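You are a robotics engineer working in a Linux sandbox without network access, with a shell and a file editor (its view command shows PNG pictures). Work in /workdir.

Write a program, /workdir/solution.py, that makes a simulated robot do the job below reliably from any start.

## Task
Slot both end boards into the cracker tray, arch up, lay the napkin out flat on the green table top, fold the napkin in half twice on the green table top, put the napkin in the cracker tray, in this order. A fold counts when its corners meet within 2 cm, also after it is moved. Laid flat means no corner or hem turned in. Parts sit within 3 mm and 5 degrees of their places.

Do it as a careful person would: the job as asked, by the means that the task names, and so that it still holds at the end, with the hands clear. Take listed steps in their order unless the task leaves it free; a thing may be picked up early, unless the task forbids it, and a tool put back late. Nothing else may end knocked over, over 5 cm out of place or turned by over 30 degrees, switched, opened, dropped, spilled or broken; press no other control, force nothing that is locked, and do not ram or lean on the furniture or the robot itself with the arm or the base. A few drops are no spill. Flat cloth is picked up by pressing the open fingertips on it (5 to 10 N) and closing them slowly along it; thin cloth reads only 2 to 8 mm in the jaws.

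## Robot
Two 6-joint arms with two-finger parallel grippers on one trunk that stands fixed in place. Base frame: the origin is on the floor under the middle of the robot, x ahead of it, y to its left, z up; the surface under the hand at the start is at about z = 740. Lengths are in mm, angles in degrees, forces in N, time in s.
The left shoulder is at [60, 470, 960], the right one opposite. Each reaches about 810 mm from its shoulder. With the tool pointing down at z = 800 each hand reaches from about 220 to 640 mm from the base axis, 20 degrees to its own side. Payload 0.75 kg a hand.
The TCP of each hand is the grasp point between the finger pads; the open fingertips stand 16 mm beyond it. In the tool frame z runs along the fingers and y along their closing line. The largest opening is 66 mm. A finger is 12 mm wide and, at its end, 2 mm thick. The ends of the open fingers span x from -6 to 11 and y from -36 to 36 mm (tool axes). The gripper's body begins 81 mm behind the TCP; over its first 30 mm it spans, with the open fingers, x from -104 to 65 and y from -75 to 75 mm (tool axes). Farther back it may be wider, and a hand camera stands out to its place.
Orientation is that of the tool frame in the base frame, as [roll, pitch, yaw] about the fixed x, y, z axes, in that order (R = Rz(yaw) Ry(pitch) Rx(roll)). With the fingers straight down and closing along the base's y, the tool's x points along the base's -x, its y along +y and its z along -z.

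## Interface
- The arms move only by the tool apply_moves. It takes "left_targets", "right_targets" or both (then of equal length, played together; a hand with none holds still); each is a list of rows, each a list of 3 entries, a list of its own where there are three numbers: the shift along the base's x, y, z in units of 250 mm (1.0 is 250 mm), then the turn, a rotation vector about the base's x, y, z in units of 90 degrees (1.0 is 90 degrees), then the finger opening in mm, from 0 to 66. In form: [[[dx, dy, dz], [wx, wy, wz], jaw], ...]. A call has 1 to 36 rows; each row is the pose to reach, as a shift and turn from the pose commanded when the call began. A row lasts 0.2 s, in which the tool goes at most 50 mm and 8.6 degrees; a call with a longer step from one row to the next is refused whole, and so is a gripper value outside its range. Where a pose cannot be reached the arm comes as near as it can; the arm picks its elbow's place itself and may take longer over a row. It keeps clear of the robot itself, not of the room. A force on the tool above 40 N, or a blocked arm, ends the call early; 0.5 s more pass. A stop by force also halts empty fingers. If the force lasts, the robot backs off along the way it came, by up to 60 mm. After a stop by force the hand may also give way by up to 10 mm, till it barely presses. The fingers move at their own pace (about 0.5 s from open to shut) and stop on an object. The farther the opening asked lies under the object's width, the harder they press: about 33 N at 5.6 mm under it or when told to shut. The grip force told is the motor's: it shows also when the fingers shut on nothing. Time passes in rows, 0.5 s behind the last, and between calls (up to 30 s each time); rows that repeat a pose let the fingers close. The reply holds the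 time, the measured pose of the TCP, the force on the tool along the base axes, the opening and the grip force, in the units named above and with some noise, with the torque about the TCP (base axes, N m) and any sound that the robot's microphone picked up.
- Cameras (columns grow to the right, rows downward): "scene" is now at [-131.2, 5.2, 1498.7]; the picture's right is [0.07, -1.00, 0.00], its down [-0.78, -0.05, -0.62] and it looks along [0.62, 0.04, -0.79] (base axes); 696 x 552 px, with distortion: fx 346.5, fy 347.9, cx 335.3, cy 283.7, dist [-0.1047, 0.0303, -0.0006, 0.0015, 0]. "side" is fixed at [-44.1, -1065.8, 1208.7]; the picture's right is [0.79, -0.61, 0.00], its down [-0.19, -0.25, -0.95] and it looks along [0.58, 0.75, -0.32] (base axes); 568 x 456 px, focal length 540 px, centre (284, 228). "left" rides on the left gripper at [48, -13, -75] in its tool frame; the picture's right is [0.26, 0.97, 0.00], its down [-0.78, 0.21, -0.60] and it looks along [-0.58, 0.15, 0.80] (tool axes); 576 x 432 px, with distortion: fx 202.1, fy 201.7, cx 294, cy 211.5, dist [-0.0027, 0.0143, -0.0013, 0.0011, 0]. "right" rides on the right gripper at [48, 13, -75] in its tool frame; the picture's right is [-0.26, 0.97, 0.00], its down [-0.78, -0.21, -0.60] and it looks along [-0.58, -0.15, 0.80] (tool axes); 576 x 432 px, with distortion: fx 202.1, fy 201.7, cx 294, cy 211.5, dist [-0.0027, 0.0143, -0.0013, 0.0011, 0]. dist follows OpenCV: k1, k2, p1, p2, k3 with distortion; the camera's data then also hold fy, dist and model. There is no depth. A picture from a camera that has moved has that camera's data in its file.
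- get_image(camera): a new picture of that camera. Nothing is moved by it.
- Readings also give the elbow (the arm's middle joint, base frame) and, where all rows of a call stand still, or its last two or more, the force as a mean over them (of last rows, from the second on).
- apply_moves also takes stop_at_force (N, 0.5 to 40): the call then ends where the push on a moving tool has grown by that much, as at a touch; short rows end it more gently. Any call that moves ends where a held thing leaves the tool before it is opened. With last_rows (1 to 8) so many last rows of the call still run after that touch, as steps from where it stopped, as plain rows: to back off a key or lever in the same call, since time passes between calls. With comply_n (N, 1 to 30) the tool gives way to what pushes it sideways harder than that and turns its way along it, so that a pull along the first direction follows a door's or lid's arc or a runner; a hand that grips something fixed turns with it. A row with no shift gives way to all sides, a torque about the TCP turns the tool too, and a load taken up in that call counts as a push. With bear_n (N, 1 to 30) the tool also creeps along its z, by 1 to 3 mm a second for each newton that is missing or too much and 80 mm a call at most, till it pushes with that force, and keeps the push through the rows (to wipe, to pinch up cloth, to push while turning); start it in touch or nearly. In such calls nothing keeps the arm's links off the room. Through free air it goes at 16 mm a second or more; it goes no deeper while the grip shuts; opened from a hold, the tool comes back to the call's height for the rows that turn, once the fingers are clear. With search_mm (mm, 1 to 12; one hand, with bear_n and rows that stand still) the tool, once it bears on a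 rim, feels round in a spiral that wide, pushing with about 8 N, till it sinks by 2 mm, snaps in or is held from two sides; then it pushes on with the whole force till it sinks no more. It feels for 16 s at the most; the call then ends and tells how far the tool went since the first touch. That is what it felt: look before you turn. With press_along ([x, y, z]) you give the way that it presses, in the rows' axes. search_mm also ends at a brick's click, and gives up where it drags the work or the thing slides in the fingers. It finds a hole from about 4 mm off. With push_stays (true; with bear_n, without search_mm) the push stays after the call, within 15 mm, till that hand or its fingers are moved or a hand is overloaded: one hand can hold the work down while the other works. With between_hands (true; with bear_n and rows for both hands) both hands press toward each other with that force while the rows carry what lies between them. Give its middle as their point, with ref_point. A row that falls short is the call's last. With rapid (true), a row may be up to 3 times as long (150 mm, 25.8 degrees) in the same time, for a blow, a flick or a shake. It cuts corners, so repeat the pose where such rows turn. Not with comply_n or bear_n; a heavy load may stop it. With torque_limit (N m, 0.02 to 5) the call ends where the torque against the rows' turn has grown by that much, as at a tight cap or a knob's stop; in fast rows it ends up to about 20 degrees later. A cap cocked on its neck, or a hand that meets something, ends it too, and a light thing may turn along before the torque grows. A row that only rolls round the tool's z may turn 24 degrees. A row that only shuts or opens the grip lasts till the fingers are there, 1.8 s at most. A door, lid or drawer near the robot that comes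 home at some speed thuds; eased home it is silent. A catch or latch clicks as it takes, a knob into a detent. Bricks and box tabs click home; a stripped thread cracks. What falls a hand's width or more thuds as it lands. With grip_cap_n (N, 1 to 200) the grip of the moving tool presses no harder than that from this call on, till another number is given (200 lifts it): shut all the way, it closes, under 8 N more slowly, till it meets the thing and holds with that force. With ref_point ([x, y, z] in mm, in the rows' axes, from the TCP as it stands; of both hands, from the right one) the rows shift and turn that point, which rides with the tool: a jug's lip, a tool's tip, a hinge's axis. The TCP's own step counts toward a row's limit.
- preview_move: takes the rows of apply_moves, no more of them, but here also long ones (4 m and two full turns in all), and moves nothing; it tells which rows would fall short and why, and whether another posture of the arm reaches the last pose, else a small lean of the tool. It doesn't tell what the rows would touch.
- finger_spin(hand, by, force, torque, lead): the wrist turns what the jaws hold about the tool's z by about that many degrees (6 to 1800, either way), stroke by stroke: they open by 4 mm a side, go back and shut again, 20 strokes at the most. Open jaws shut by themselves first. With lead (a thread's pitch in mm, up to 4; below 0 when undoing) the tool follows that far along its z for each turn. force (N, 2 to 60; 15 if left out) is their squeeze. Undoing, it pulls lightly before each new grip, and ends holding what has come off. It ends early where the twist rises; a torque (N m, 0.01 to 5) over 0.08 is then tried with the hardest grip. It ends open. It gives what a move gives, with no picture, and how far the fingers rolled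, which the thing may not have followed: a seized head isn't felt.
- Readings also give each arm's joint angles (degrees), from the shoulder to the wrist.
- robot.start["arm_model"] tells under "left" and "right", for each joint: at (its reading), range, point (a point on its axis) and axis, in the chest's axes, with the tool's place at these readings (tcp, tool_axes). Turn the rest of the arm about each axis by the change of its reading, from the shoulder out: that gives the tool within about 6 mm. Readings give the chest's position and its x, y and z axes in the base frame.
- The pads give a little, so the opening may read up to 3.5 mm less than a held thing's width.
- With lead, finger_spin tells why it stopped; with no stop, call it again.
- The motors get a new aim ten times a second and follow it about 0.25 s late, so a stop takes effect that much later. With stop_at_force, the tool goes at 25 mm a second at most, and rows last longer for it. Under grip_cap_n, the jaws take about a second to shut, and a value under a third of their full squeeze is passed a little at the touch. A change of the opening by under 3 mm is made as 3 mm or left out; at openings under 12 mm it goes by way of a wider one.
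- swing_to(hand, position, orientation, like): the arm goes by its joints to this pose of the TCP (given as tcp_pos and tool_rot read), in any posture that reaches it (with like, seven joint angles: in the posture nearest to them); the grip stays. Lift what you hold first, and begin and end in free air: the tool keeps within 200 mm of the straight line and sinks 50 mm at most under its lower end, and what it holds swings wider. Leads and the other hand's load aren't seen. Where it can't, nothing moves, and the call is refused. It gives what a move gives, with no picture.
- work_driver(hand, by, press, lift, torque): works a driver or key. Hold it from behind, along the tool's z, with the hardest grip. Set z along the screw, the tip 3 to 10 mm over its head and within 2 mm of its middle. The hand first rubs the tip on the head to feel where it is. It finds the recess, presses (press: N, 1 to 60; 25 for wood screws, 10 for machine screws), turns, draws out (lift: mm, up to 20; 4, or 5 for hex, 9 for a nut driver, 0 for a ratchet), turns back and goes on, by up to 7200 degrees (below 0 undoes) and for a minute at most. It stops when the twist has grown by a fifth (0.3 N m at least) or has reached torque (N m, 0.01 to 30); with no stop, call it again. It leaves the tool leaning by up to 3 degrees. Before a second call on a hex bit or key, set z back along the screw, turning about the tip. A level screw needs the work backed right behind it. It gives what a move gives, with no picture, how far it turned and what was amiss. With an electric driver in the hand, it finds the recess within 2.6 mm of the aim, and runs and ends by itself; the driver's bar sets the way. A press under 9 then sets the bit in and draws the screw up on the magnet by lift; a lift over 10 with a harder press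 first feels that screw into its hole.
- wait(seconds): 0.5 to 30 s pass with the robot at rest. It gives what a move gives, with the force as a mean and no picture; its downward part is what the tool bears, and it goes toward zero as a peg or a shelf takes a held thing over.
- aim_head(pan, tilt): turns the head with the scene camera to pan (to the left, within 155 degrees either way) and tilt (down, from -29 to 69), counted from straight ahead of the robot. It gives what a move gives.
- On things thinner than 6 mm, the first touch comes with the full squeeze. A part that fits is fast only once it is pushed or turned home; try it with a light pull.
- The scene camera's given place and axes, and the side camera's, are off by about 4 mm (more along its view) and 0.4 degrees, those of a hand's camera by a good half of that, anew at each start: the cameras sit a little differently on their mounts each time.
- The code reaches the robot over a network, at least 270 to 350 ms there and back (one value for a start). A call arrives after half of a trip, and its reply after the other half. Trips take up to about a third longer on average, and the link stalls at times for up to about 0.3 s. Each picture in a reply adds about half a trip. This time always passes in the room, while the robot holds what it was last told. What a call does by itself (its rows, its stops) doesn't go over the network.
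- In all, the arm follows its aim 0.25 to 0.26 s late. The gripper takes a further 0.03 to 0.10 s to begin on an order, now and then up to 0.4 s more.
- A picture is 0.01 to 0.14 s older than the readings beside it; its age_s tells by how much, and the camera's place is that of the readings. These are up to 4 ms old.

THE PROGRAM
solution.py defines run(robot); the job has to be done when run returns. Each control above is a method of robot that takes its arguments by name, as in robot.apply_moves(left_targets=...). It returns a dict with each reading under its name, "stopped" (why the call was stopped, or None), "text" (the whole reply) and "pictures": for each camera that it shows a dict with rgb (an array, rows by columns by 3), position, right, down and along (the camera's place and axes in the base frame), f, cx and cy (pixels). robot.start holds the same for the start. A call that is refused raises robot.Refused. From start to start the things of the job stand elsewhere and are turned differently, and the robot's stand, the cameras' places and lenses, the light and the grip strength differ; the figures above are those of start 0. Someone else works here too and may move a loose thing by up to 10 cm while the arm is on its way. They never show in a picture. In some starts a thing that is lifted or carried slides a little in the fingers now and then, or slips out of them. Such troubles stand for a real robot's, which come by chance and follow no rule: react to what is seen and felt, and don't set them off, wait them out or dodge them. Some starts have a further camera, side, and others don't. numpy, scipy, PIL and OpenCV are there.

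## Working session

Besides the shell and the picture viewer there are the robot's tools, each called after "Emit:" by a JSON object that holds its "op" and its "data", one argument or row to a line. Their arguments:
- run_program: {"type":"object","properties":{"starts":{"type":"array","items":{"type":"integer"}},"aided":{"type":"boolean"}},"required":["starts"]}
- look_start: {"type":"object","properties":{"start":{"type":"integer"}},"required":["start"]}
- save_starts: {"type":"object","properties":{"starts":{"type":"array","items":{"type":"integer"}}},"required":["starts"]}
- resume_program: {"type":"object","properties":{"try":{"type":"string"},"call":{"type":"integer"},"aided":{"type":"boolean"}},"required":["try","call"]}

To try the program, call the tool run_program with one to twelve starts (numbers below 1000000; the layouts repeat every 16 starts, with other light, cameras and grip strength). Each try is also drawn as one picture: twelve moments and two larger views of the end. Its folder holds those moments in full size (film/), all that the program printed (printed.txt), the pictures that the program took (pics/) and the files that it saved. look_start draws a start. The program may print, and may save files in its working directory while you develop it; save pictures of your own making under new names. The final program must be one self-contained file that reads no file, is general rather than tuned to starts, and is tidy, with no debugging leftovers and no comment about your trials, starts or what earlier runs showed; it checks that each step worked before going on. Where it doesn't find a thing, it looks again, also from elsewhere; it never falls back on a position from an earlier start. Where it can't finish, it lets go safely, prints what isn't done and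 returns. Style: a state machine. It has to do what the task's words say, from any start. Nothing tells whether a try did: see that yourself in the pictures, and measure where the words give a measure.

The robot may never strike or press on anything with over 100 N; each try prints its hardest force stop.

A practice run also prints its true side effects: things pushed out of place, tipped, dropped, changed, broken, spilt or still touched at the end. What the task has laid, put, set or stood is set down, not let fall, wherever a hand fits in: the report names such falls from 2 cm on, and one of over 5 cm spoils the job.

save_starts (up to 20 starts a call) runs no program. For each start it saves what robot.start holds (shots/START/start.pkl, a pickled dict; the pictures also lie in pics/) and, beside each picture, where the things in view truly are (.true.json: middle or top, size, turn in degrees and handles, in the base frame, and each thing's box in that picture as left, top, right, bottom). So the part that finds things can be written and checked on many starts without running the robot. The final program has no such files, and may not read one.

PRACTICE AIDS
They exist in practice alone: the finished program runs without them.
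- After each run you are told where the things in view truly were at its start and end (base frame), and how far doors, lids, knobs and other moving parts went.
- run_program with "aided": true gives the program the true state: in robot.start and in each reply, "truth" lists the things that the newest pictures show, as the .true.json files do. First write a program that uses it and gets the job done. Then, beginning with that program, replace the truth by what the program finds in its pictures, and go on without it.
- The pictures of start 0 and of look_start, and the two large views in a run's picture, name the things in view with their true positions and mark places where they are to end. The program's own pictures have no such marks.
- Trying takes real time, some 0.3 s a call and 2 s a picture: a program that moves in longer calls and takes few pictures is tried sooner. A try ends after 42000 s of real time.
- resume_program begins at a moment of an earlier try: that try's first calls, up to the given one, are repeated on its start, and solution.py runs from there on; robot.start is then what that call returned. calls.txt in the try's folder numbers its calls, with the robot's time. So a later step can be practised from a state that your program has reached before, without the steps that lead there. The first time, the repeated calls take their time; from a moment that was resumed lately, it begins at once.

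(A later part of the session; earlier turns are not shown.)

View /workdir/v/a.png

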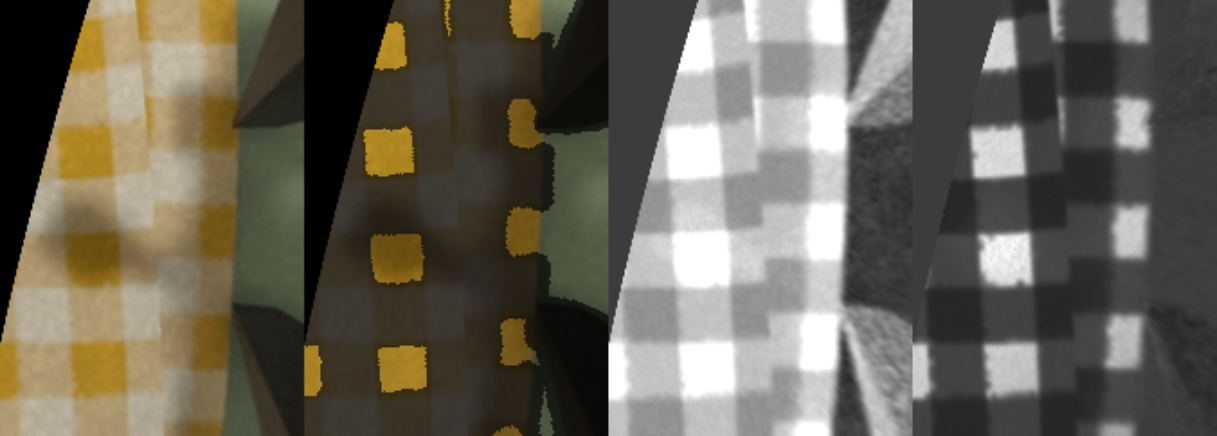

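```bash
cd /workdir; wc -l src/*.py dev/lab.py dev/trace.py
```

```text
   122 src/a_geom.py
   286 src/b_fit.py
   255 src/c_robot.py
   204 src/d_survey.py
   205 src/e_reach.py
   210 src/f_boards.py
   143 src/g_cloth.py
   342 src/h_plans.py
   154 src/i_hands.py
   219 src/j_job.py
   121 dev/lab.py
    70 dev/trace.py
  2331 total
```

```bash
cd /workdir; cat src/a_geom.py src/b_fit.py src/c_robot.py
```

```text
"""Assembles the cracker tray, lays the napkin flat, folds it twice and puts it in the tray."""
import itertools
import math

import cv2
import numpy as np
from scipy import ndimage, optimize, spatial
from scipy.spatial.transform import Rotation

# ---------------------------------------------------------------- geometry (mm, degrees)

TABLE_Z = 740.0
UP = np.array([0.0, 0.0, 1.0])


def unit(v):
    v = np.asarray(v, float)
    return v / max(np.linalg.norm(v), 1e-9)


def heading(angle):
    """Level unit vector at this angle from the base's x."""
    return np.array([math.cos(math.radians(angle)), math.sin(math.radians(angle)), 0.0])


def bearing(v):
    return math.degrees(math.atan2(v[1], v[0]))


def wrap(angle, period=360.0):
    return (angle + period / 2) % period - period / 2


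def turn(vector):
    """Rotation matrix of a rotation vector."""
    return cv2.Rodrigues(np.radians(np.asarray(vector, float)))[0]


def turn_vector(matrix):
    return Rotation.from_matrix(matrix).as_rotvec(degrees=True)


def rot_x(angle):
    c, s = math.cos(math.radians(angle)), math.sin(math.radians(angle))
    return np.array([[1, 0, 0], [0, c, -s], [0, s, c]])


def rot_y(angle):
    c, s = math.cos(math.radians(angle)), math.sin(math.radians(angle))
    return np.array([[c, 0, s], [0, 1, 0], [-s, 0, c]])


def rot_z(angle):
    c, s = math.cos(math.radians(angle)), math.sin(math.radians(angle))
    return np.array([[c, -s, 0], [s, c, 0], [0, 0, 1]])


def pose(position=(0, 0, 0), rotation=None):
    out = np.eye(4)
    out[:3, 3] = position
    if rotation is not None:
        out[:3, :3] = rotation
    return out


def inverse(T):
    return pose(-T[:3, :3].T @ T[:3, 3], T[:3, :3].T)


def apply(T, points):
    return np.asarray(points, float) @ T[:3, :3].T + T[:3, 3]


def shifted(T, shift):
    return pose(T[:3, 3] + shift, T[:3, :3])


def blend(A, B, part):
    """The pose this part of the way from A to B."""
    swing = turn_vector(B[:3, :3] @ A[:3, :3].T)
    return pose(A[:3, 3] + part * (B[:3, 3] - A[:3, 3]), turn(part * swing) @ A[:3, :3])


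def apart(A, B):
    """Distance and angle between two poses."""
    return np.linalg.norm(A[:3, 3] - B[:3, 3]), np.linalg.norm(turn_vector(A[:3, :3] @ B[:3, :3].T))


def yaw_of(T):
    return bearing(T[:3, 0])


# ---------------------------------------------------------------- arm kinematics

SHOULDER = {"left": np.array([60.0, 470.0, 960.0]), "right": np.array([60.0, -470.0, 960.0])}
UPPER_ARM = np.array([60.0, 0.0, 300.0])
FOREARM, WRIST_TO_TCP, TIP = 300.0, 199.7, 16.0
JOINT_LOW = np.array([-175.0, -104.0, 14.0, -175.0, -105.0, -175.0])
JOINT_HIGH = np.array([175.0, 70.0, 178.0, 175.0, 126.0, 175.0])


def forward(hand, q):
    upper = rot_z(q[0]) @ rot_y(q[1])
    fore = upper @ rot_y(q[2])
    tool = fore @ rot_z(q[3]) @ rot_y(q[4]) @ rot_z(q[5])
    return pose(SHOULDER[hand] + upper @ UPPER_ARM + FOREARM * fore[:, 2] + WRIST_TO_TCP * tool[:, 2], tool)


def joints_for(hand, T):
    """Joint angles (elbow up, wrist unflipped) for a tool pose, or None beyond the arm's length."""
    wrist = T[:3, 3] - WRIST_TO_TCP * T[:3, 2] - SHOULDER[hand]
    upper, crank = np.linalg.norm(UPPER_ARM), math.degrees(math.atan2(UPPER_ARM[0], UPPER_ARM[2]))
    cosine = (wrist @ wrist - upper ** 2 - FOREARM ** 2) / (2 * upper * FOREARM)
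    if abs(cosine) > 1:
        return None
    bend = math.acos(cosine)
    rise = math.atan2(math.hypot(wrist[0], wrist[1]), wrist[2]) - math.atan2(
        FOREARM * math.sin(bend), upper + FOREARM * cosine)
    q = [bearing(wrist), math.degrees(rise) - crank, math.degrees(bend) + crank]
    M = (rot_z(q[0]) @ rot_y(q[1] + q[2])).T @ T[:3, :3]
    return np.array(q + [bearing(M[:, 2]), math.degrees(math.acos(np.clip(M[2, 2], -1, 1))),
                         bearing([-M[2, 0], M[2, 1]])])


# ---------------------------------------------------------------- pictures and fitting of solid models

class Play:
    """An unknown small shift and turn, and how large (mm, degrees) it may be."""

    def __init__(self, shift=0.0, twist=0.0):
        self.spread = np.maximum(np.r_[np.broadcast_to(shift, 3), np.broadcast_to(twist, 3)], 1e-3)
        self.change, self.error = np.zeros(6), self.spread

    @property
    def matrix(self):
        return pose(self.change[:3], turn(self.change[3:]))


class Frame:
    """A pose to be estimated: a guess in its parent's axes, and the play that it has."""

    def __init__(self, guess, play=None, parent=None):
        self.guess, self.play, self.parent = guess, play, parent

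    @property
    def local(self):
        return self.guess if self.play is None else self.guess @ self.play.matrix

    @property
    def world(self):
        return self.local if self.parent is None else self.parent.world @ self.local

    def chain(self):
        """This frame and its ancestors, as far as they have play."""
        return [self] * (self.play is not None) + ([] if self.parent is None else self.parent.chain())


class Shot:
    """One picture, its lens and the frame of its camera."""

    def __init__(self, picture, frame):
        self.frame = frame
        self.rgb = np.asarray(picture["rgb"], np.float32)
        self.focal = np.array([picture["f"], picture.get("fy", picture["f"])], float)
        self.centre = np.array([picture["cx"], picture["cy"]], float)
        self.dist = np.asarray(picture.get("dist", np.zeros(5)), float)
        self.hand = None
        self.hidden = np.zeros(self.rgb.shape[:2], np.uint8)
        self.smooth = cv2.GaussianBlur(self.rgb, (0, 0), 0.7)
        log = np.log(self.smooth + 4)
        red, yellow, light = log[..., 0] - log[..., 1], log[..., 1] - log[..., 2], self.smooth[..., 1]
        lit = light > 45
        green = lit & (red < np.percentile(red[lit], 2) + 0.07) if lit.any() else ~lit
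        self.table_rgb = np.median(self.smooth[green], axis=0)
        self.red = red - np.median(red[green])
        self.yellow = yellow - np.median(yellow[green])
        self.light = light / np.median(light[green])

    def lens(self, local):
        """Pixels of points given in the camera's axes."""
        x, y = (local[..., :2] / np.maximum(local[..., 2:], 1.0)).T
        k1, k2, p1, p2, _ = self.dist
        r = np.minimum(x * x + y * y, 3.5)
        k = 1 + k1 * r + k2 * r * r
        bent = [x * k + 2 * p1 * x * y + p2 * (r + 2 * x * x), y * k + 2 * p2 * x * y + p1 * (r + 2 * y * y)]
        return np.array(bent).T * self.focal + self.centre

    def pixels(self, points):
        return self.lens(apply(inverse(self.frame.world), points))

    def rays(self, pixels):
        K = np.array([[self.focal[0], 0, self.centre[0]], [0, self.focal[1], self.centre[1]], [0, 0, 1]])
        flat = cv2.undistortPoints(np.asarray(pixels, float).reshape(-1, 1, 2), K, self.dist)[:, 0]
        return np.c_[flat, np.ones(len(flat))] @ self.frame.world[:3, :3].T

    def on_level(self, pixels, z=TABLE_Z):
        eye, rays = self.frame.world[:3, 3], self.rays(pixels)
        return eye + rays * ((z - eye[2]) / np.minimum(rays[:, 2], -1e-3))[:, None]

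    def sample(self, image, pixels, outside=0):
        pixels = np.asarray(pixels, np.float32)
        return cv2.remap(image, pixels[..., 0], pixels[..., 1], cv2.INTER_LINEAR,
                         borderMode=cv2.BORDER_CONSTANT, borderValue=outside)

    def clear(self, pixels):
        """Which of these pixels lie in the picture and are not covered by the robot."""
        return self.sample(self.hidden, pixels, 255) == 0

    def hide(self, points, margin):
        """Marks the outline of a convex part of the robot as covered."""
        local = apply(inverse(self.frame.world), points)
        local[:, 2] = np.maximum(local[:, 2], 12.0)
        hull = cv2.convexHull(np.clip(self.lens(local), -3000, 3000).astype(np.int32))
        cv2.fillConvexPoly(self.hidden, hull, 255)
        cv2.polylines(self.hidden, [hull], True, 255, 2 * margin)

    def trim_hidden(self):
        """Frees the marked pixels that plainly do not show the robot's dark grey."""
        red = cv2.GaussianBlur(self.red, (0, 0), 1.0)
        grey = (self.hidden > 0) & ((np.abs(red - 0.16) < 0.115) | (self.light < 0.13))
        self.hidden &= 255 * grown(grown(grey, -2), 5).astype(np.uint8)


def grown(mask, cells):
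    """The mask grown, or shrunk, by this many cells."""
    disc = cv2.getStructuringElement(cv2.MORPH_ELLIPSE, (2 * round(abs(cells)) + 1,) * 2)
    return (cv2.dilate if cells > 0 else cv2.erode)(mask.astype(np.uint8), disc) > 0


def box(xs, ys, zs):
    return np.array([[x, y, z] for x in xs for y in ys for z in zs], float)


class Solid:
    """A union of convex parts, with points spread along its edges."""

    def __init__(self, parts, pitch=5.0, above=-np.inf):
        self.parts, self.planes, ends = parts, [], []
        for part in parts:
            hull = spatial.ConvexHull(part)
            self.planes.append(np.unique(hull.equations.round(6), axis=0))
            for i, others in enumerate(hull.neighbors):
                for j in others:
                    if j > i and hull.equations[i, :3] @ hull.equations[j, :3] < 0.995:
                        ends.append(part[np.intersect1d(hull.simplices[i], hull.simplices[j])])
        points, along = [], []
        for a, b in ends:
            length = np.linalg.norm(b - a)
            count = max(int(length / pitch), 2 if length > 7 else 1)
            points += [a + (b - a) * (k + 0.5) / count for k in range(count)]
            along += [unit(b - a)] * count
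        points, along = np.array(points), np.array(along)
        first = np.array([unit(np.cross(a, [0.31, 0.57, 0.76])) for a in along])
        filled = sum(self.distance(points + 0.2 * (math.cos(a) * first + math.sin(a) * np.cross(along, first))) < 0
                     for a in np.arange(48) * math.pi / 24 + 0.01) / 48
        ridge = (filled < 0.485) & (points[:, 2] > above)
        self.points, self.along = points[ridge], along[ridge]

    def distance(self, points):
        """How far, at least, each point lies outside the solid."""
        return np.min([(points @ p[:, :3].T + p[:, 3]).max(axis=1) for p in self.planes], axis=0)

    def depth(self, eye, rays):
        """For each ray the multiple of it at which it enters the solid (inf where it misses)."""
        nearest = np.full(len(rays), np.inf)
        for planes in self.planes:
            rate = rays @ planes[:, :3].T
            rate[np.abs(rate) < 1e-9] = 1e-9
            cross = -(planes[:, :3] @ eye + planes[:, 3]) / rate
            enter = np.where(rate < 0, cross, 0).max(axis=1)
            leave = np.where(rate > 0, cross, np.inf).min(axis=1)
            nearest = np.where(enter < leave, np.minimum(nearest, enter), nearest)
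        return nearest


class Body:
    """A solid at a frame."""

    def __init__(self, solid, frame):
        self.solid, self.frame = solid, frame

    def depth(self, eye, rays):
        back = inverse(self.frame.world)
        return self.solid.depth(apply(back, eye), rays @ back[:3, :3].T)

    def clearance(self, points):
        return self.solid.distance(apply(inverse(self.frame.world), points)).min()


class Edges:
    """The edge points of a body that one picture can show, and where the picture has them."""

    def __init__(self, shot, body, scene):
        self.shot, self.body = shot, body
        T, camera = body.frame.world, shot.frame.world
        points, eye = apply(T, body.solid.points), camera[:3, 3]
        along = body.solid.along @ T[:3, :3].T
        rays, at = points - eye, shot.pixels(points)
        tangent = shot.pixels(points + along) - at
        stretch = np.linalg.norm(tangent, axis=1)
        keep = (rays @ camera[:3, 2] > 15) & shot.clear(at[None])[0]
        keep &= stretch > 0.25 * shot.focal[0] / np.linalg.norm(rays, axis=1)
        keep &= np.min([b.depth(eye, rays) for b in scene], axis=0) > 1 - 0.6 / np.linalg.norm(rays, axis=1)
        self.local, self.at = body.solid.points[keep], at[keep]
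        self.tangent = tangent[keep] / stretch[keep, None]
        self.normal = self.tangent[:, ::-1] * [1, -1]
        self.density = np.minimum(stretch[keep] * 2.5, 1.0)
        self.scene, self.found, self.weight = scene, self.at, np.zeros(len(self.at))

    def profiles(self, image, steps):
        spots = self.at[:, None] + steps[None, :, None] * self.normal[:, None]
        values = sum(self.shot.sample(image, spots + k * self.tangent[:, None]) for k in (-1, 0, 1)) / 3
        return values, self.shot.clear(spots)

    def seek_outline(self, reach, likeness):
        """Finds where the outline leaves the body's colour."""
        eye = self.shot.frame.world[:3, 3]
        free = [np.isinf(np.min([b.depth(eye, self.shot.rays(self.at + side * 2.0 * self.normal))
                                 for b in self.scene], axis=0)) for side in (1, -1)]
        self.normal = self.normal * np.where(free[0], 1, -1)[:, None]
        steps = np.arange(-reach - 3, reach + 3.1)
        values, clear = self.profiles(likeness, steps)
        drop = ndimage.correlate1d(values, np.array([1, 1, 1, 0, -1, -1, -1]) / 3, axis=1)
        drop = np.where(ndimage.minimum_filter1d(clear, 7, axis=1), drop, 0)[:, 3:-3]
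        best = np.argmax(drop * (1 - 0.4 * (steps[3:-3] / reach) ** 2), axis=1)
        self.found = self.at + steps[3:-3][best, None] * self.normal
        self.weight = (free[0] != free[1]) * (drop[np.arange(len(best)), best] > 0.35) * self.density

    def seek_edge(self, reach):
        """Finds the nearest clear step in colour or brightness."""
        steps = np.arange(-reach - 1.0, reach + 1.01, 0.5)
        values, clear = self.profiles(self.shot.smooth, steps)
        step = (values[:, 2:] - values[:, :-2]) / (np.median(values[..., 1], axis=1)[:, None, None] + 30)
        size = np.sqrt(step.mean(axis=2) ** 2 + 4 * (step[..., 0] - step[..., 1]) ** 2)
        left, mid, right = size[:, :-2], size[:, 1:-1], size[:, 2:]
        peak = (mid > left) & (mid >= right) & ndimage.minimum_filter1d(clear, 5, axis=1)[:, 2:-2]
        offset = steps[2:-2] + 0.25 * (right - left) / np.maximum(2 * mid - left - right, 1e-6)
        score = np.where(peak, np.sqrt(mid) / (1 + (offset / (0.6 * reach)) ** 2), 0)
        rows, best = np.arange(len(score)), np.argmax(score, axis=1)
        self.found = self.at + np.where(peak, offset, 0)[rows, best, None] * self.normal
        self.weight = peak[rows, best] * np.clip((mid[rows, best] - 0.015) / 0.05, 0, 1) * self.density

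    def misses(self):
        at = self.shot.pixels(apply(self.body.frame.world, self.local))
        return np.sum((at - self.found) * self.normal, axis=1)

    def agreement(self, within=0.8):
        """The share of the edge points that the picture confirms."""
        hit = (self.weight > 0.3 * self.density) & (np.abs(self.misses()) < within)
        return float(np.sum(hit * self.density) / max(np.sum(self.density), 12.0))

    def slopes(self, plays):
        """How the misses change with the plays."""
< truncated lines 354-362 >
... @ T[:3, :3] @ turn(frame.play.change[3:]).T
                J[:, k + 3:k + 6] += sign * np.radians(np.cross(points - T[:3, 3], pull) @ T[:3, :3])
        return J


def adjust(measures, scale):
    """Takes up the plays so that the measures' misses (of about this size in pixels) get least."""
    plays = list(dict.fromkeys(f.play for m in measures for f in m.shot.frame.chain() + m.body.frame.chain()))
    if not plays:
        return
    prior = 1 / np.concatenate([p.spread for p in plays]) ** 2
    for _ in range(4):
        H, g = np.diag(prior), prior * np.concatenate([p.change for p in plays])
        for measure in measures:
            miss, J = measure.misses(), measure.slopes(plays)
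            weight = measure.weight / (1 + (miss / scale) ** 2) ** 2 / (1.5 * scale) ** 2
            H, g = H + J.T @ (J * weight[:, None]), g + J.T @ (weight * miss)
        doubt = np.linalg.inv(H)
        for play, step, error in zip(plays, (doubt @ g).reshape(-1, 6), np.sqrt(np.diag(doubt)).reshape(-1, 6)):
            play.change, play.error = play.change - step, error


def wood_likeness(shot):
    return np.clip((shot.red - 0.10) / 0.18, 0, 1)


def board_likeness(shot):
    return wood_likeness(shot) * np.clip((0.8 - shot.light) / 0.25, 0, 1)


def finger_likeness(shot):
    return np.clip((0.62 - shot.light) / 0.25, 0, 1)


def fit(shots, bodies, others=(), outline=(), edge=(3, 2, 1.5), likeness=wood_likeness):
    """Fits the bodies to the pictures: first by their outlines, then by all edges, within these reaches."""
    scene, measures = list(bodies) + list(others), []
    for coarse, reach in [(True, r) for r in outline] + [(False, r) for r in edge]:
        measures = [m for m in (Edges(s, b, scene) for s in shots for b in bodies) if len(m.at)]
        for measure in measures:
            if coarse:
                measure.seek_outline(reach, likeness(measure.shot))
            else:
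                measure.seek_edge(reach)
        adjust(measures, reach * (0.6 if coarse else 0.4))
    found = {(m.shot, m.body): m.agreement() for m in measures}
    return np.array([[found.get((s, b), 0.0) for b in bodies] for s in shots])


# ---------------------------------------------------------------- the robot

class Setback(Exception):
    """A step did not work out; the state machine looks again and decides what to do."""


JOINT_AXES = (2, 1, 1, 2, 1, 2)
JOINT_GIVE = np.array([0.046, 0.016, 0.021, 0.0, 0.0, 0.0])
PAD_X = 4.2
CAMERA_AT = np.array([48.0, 0.0, -75.0])
BLADE = np.vstack([box([-1.0, 9.4], [0.0, 0.8], [TIP]),
                   [[-17.2, 4.4, -30], [22.5, 4.4, -30], [-13.0, 20.0, -30], [17.4, 23.5, -30]]])
FINGER_COVER = [np.vstack([box([-1, 10], [0, 2], [TIP]), box([-25], [6, 12], [-54]),
                           box([22], [4, 24], [-32]), box([24], [4, 30], [-62])]),
                np.vstack([box([-25, 22], [6, 58], [-70, -40]), box([31], [8, 44], [-70, -46])])]
HAND_COVER = [box([-35, 65], [-78, 78], [-125, -68]), box([-110, 40], [-35, 35], [-215, -100])]


def command_for(q, side):
    """What the soft joints must be told so as to stand at q, on this side (-1 to 1) of their dead bands."""
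    upper = rot_y(q[1])
    fore = upper @ rot_y(q[2])
    levers = np.array([upper[0] @ UPPER_ARM, FOREARM * fore[0, 2],
                       WRIST_TO_TCP * (fore @ rot_z(q[3]) @ rot_y(q[4]))[0, 2]]) / FOREARM
    shoulder, elbow = levers @ [1.0, 0.7, 0.3], levers @ [0.0, 1.0, 0.45]
    return q - [0, shoulder, 0.68 * elbow, 0, 0, 0] + side * [0.25, 0.18 + 0.43 * abs(shoulder), 0.5, 0.15, 0.22, 0.2]


def finger_parts(parts, gap):
    return [(part + [0, gap / 2, 0]) * [1, side, 1] for side in (1, -1) for part in parts]


def tool_pose(point, yaw, lean=0.0, toward=None):
    """The tool with its x toward the bearing yaw and its fingers leaning toward another (or the same) bearing."""
    toward = yaw if toward is None else toward
    return pose(point, turn(-heading(toward + 90) * lean) @ rot_z(yaw + 180) @ rot_y(180))


def tool_yaw(T):
    """The yaw that tool_pose was given for this pose."""
    axis = np.cross(T[:3, 2], -UP)
    return yaw_of(turn(unit(axis) * math.degrees(math.acos(np.clip(-T[2, 2], -1, 1)))) @ T[:3, :3])


def viewing_pose(target, eye, yaw, slant=0.0):
    """The tool with its camera at eye and the target this many degrees off the fingers' line, toward the tool's -x."""
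    start = tool_pose((0, 0, 0), yaw, -slant, yaw + 180)[:3, :3]
    have, want = start @ rot_y(-slant)[:, 2], unit(np.asarray(target) - eye)
    rotation = turn(unit(np.cross(have, want)) * math.degrees(math.acos(np.clip(have @ want, -1, 1)))) @ start
    return pose(eye - rotation @ CAMERA_AT, rotation)


def camera_pose(picture):
    u, _, v = np.linalg.svd(np.column_stack([picture["right"], picture["down"], picture["along"]]))
    return pose(picture["position"], u @ v)


class Arm:
    """One arm: its readings, and what is known about the errors in them."""

    def __init__(self, name, reply):
        self.name, self.jaw = name, 66.0
        self.offsets, self.mount = np.zeros(6), np.eye(4)
        self.side, self.floor, self.pressing = np.zeros(6), 0.0, False
        self.read(reply)

    def read(self, reply):
        rotation = Rotation.from_euler("xyz", reply[self.name + "_tool_rot"], degrees=True).as_matrix()
        self.reading = pose(reply[self.name + "_tcp_pos"], rotation)
        self.gap, self.force = reply[self.name + "_finger_gap"], np.array(reply[self.name + "_force"], float)
        told = np.delete(reply[self.name + "_joint angles"], 2) * ([-1, 1, 1, -1, 1, -1] if self.name == "left" else 1)
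        exact = joints_for(self.name, self.reading)
        self.q = exact if exact is not None and np.abs(exact - told).max() < 1.5 else told

    @property
    def pose(self):
        return forward(self.name, self.q + self.offsets)

    @property
    def tip(self):
        return apply(self.pose, [PAD_X, 0, TIP])

    def joints(self, T):
        q = joints_for(self.name, T)
        if q is None:
            raise Setback(f"a pose is out of the {self.name} arm's reach")
        return q - self.offsets

    def commanded(self):
        """The pose that the arm has been told, which lies inside the table while it bears on that."""
        if not self.pressing:
            return forward(self.name, command_for(self.q, self.side))
        levers = np.array([forward(self.name, self.q + step)[:3, 3] - self.reading[:3, 3] for step in np.eye(6)])
        return forward(self.name, command_for(self.q, np.zeros(6)) - JOINT_GIVE * (levers @ self.force))

    def lead(self, rows):
        """The poses to command for rows of (joint angles, opening), each joint led through its dead band."""
        last, commands = self.q, []
        for q, jaw in rows:
            push = np.clip(np.abs(q - last) / 0.08 - 0.5, 0, 1)
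            self.side, last = self.side + push * (np.sign(q - last) - self.side), np.where(push > 0, q, last)
            commands.append((forward(self.name, command_for(q, self.side)), jaw))
        return commands

    def slack(self, T):
        """Degrees left to the nearest joint's end or the wrist's straight posture; below 0 out of reach."""
        q = joints_for(self.name, T)
        if q is None:
            return -90.0
        q = q - self.offsets
        return min(np.min(q - JOINT_LOW), np.min(JOINT_HIGH - q), q[4] - 8.0)

    def nearest(self, T):
        """This pose, leaning outward as much as it takes to bring it within reach."""
        axis = -heading(bearing(T[:3, 3] - SHOULDER[self.name]) + 90)
        leaning = (pose(T[:3, 3], turn(axis * lean) @ T[:3, :3]) for lean in (0, 4, 8, -8, 14, -14, 22, 32))
        return next((P for P in leaning if self.slack(P) > 1), T)

    def route(self, A, B):
        """Poses from A to B that turn about the vertical, the way that the wrist allows."""
        a, b = self.joints(A), self.joints(B)
        likely = (b - a) @ [1, 0, 0, -0.5, 0, -1]
        swing, poses = likely + wrap(tool_yaw(B) - tool_yaw(A) - likely), [A]
        for part in (0.2, 0.4, 0.6, 0.8):
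            T = blend(A @ pose(rotation=A[:3, :3].T @ rot_z(part * swing) @ A[:3, :3]),
                      B @ pose(rotation=B[:3, :3].T @ rot_z((part - 1) * swing) @ B[:3, :3]), part)
            inward, plain = heading(bearing(SHOULDER[self.name] - T[:3, 3])), a + part * (b - a)
            nearer = (shifted(T, inward * step) for step in (0, 15, 30, 60, 90))
            poses.append(next((P for P in nearer if self.slack(P) > 1 and np.abs(self.joints(P) - plain).max() < 60),
                              forward(self.name, plain + self.offsets)))
        return poses + [B]

    def covers(self):
        """Convex hulls round the arm's links, in the base frame."""
        q = self.q + self.offsets
        upper = pose(SHOULDER[self.name], rot_z(q[0]) @ rot_y(q[1]))
        fore = upper @ pose(UPPER_ARM, rot_y(q[2]))
        return ([apply(upper, box([-35, 35], [-55, 55], [-60, 330])),
                 apply(fore, box([-35, 35], [-50, 50], [-90, 130])), apply(fore, box([-38, 38], [-35, 35], [130, 330]))]
                + [apply(self.pose, part) for part in HAND_COVER + finger_parts(FINGER_COVER, self.gap)])


class Rig:
    """Moves the arms to true poses and takes pictures with calibrated cameras."""

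    def __init__(self, robot):
        self.robot = robot
        self.left, self.right = Arm("left", robot.start), Arm("right", robot.start)
        self.head_error, self.head_doubt = np.eye(4), (5.0, 0.4)

    def call(self, control, **arguments):
        try:
            reply = getattr(self.robot, control)(**arguments)
        except self.robot.Refused as refusal:
            raise Setback(f"{control} was refused: {refusal}") from None
        if "left_tcp_pos" in reply:
            self.left.read(reply)
            self.right.read(reply)
        return reply

    def look(self, arm=None, shift=1.0, twist=0.4):
        """A picture from an arm's camera, or from the scene camera."""
        name = "scene" if arm is None else arm.name
        picture = self.call("get_image", camera=name)["pictures"][name]
        if arm is None:
            shot = Shot(picture, Frame(camera_pose(picture) @ self.head_error, Play(*self.head_doubt)))
        else:
            hand = Frame(arm.pose, Play(shift, twist))
            shot = Shot(picture, Frame(inverse(arm.reading) @ camera_pose(picture) @ arm.mount, parent=hand))
            shot.hand = hand
            for part in finger_parts(FINGER_COVER, arm.gap):
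                shot.hide(apply(arm.pose, part), 3)
        for other in (self.left, self.right):
            for part in other.covers() if other is not arm else ():
                shot.hide(part, 2)
        shot.trim_hidden()
        return shot

    def play(self, tracks, **options):
        """Runs rows (joint angles, opening) per arm, with long steps parted and in as many calls as it takes."""
        pressing, commands = "bear_n" in options, {}
        for arm in tracks:
            arm.pressing &= not pressing
            commands[arm], arm.pressing = [(arm.commanded(), arm.jaw)], pressing
        for rows in zip(*[arm.lead(rows) for arm, rows in tracks.items()]):
            count = math.ceil(max(np.max(np.divide(apart(done[-1][0], T), [48.0, 8.3]), initial=0.1)
                                  for done, (T, _) in zip(commands.values(), rows)))
            for done, (T, jaw) in zip(commands.values(), rows):
                done += [(blend(done[-1][0], T, (k + 1) / count), jaw) for k in range(count)]
        for first in range(0, max(map(len, commands.values())) - 1, 36):
            parts = {arm: rows[first:first + 37] for arm, rows in commands.items()}
            reply = self.call("apply_moves", **options, **{arm.name + "_targets": [
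                [((T[:3, 3] - start[:3, 3]) / 250).tolist(), (turn_vector(T[:3, :3] @ start[:3, :3].T) / 90).tolist(), float(jaw)]
                for T, jaw in rows] for arm, ((start, _), *rows) in parts.items()})
            for arm, rows in parts.items():
                arm.jaw = rows[-1][1]
            if reply["stopped"] or any(apart(arm.reading, rows[-1][0])[0] > 70 for arm, rows in parts.items()):
                break
        return reply

    def move(self, paths, jaw=None, speed=170.0, hold=0, by_joints=False, **options):
        """Moves arms together along paths of true poses, at this many mm a second at most."""
        paths = {arm: [arm.pose] + (path if isinstance(path, list) else [path]) for arm, path in paths.items()}
        tracks = {arm: [] for arm in paths}
        for leg in range(1, len(next(iter(paths.values())))):
            curves = {arm: self.curve(arm, *path[leg - 1:leg + 1], by_joints) for arm, path in paths.items()}
            count = max(self.row_count(arm, curve, speed) for arm, curve in curves.items())
            for arm, curve in curves.items():
                opening = arm.jaw if jaw is None else jaw.get(arm, arm.jaw) if isinstance(jaw, dict) else jaw
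                tracks[arm] += [(curve((k + 1) / count), opening) for k in range(count)]
        return self.play({arm: rows + rows[-1:] * hold for arm, rows in tracks.items()}, **options)

    @staticmethod
    def curve(arm, A, B, by_joints):
        if by_joints:
            a, b = arm.joints(A), arm.joints(B)
            return lambda part: a + part * (b - a)
        return lambda part: arm.joints(blend(A, B, part))

    @staticmethod
    def row_count(arm, curve, speed):
        poses = [forward(arm.name, curve(part)) for part in np.linspace(0, 1, 7)]
        length, angle = 6 * np.max([apart(a, b) for a, b in zip(poses, poses[1:])], axis=0)
        return max(math.ceil(length / min(speed * 0.2, 36.0)), math.ceil(angle / 6.2), 1)

    def settle(self, goals, within=1.5, tries=2):
        """Corrects the arms until they stand this close to their goals."""
        for _ in range(tries):
            off = {arm: T for arm, T in goals.items() if np.dot(apart(arm.pose, T), [1.0, 1.5]) > within}
            if off:
                self.move(off, speed=80)

    def travel(self, goals, jaw=None, height=900.0):
        """Takes arms to poses by way of a safe height."""
        paths = {}
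        for arm, goal in goals.items():
            paths[arm] = arm.route(*(self.raised(arm, T, height) for T in (arm.pose, goal))) + [goal]
        reply = self.move(paths, jaw, by_joints=True)
        for arm, goal in goals.items():
            if reply["stopped"] or apart(arm.pose, goal)[0] > 30:
                raise Setback(f"the {arm.name} arm did not arrive")

    @staticmethod
    def raised(arm, T, height):
        for part in (1.0, 0.75, 0.5, 0.25):
            higher = shifted(T, UP * part * max(height - T[2, 3], 0))
            if arm.slack(higher) > 0:
                return higher
        return T

    def grip(self, arms, jaw, **options):
        """Opens or shuts the fingers where the hands stand."""
        return self.play({arm: [(arm.q, jaw)] * 2 for arm in arms}, **options)
```

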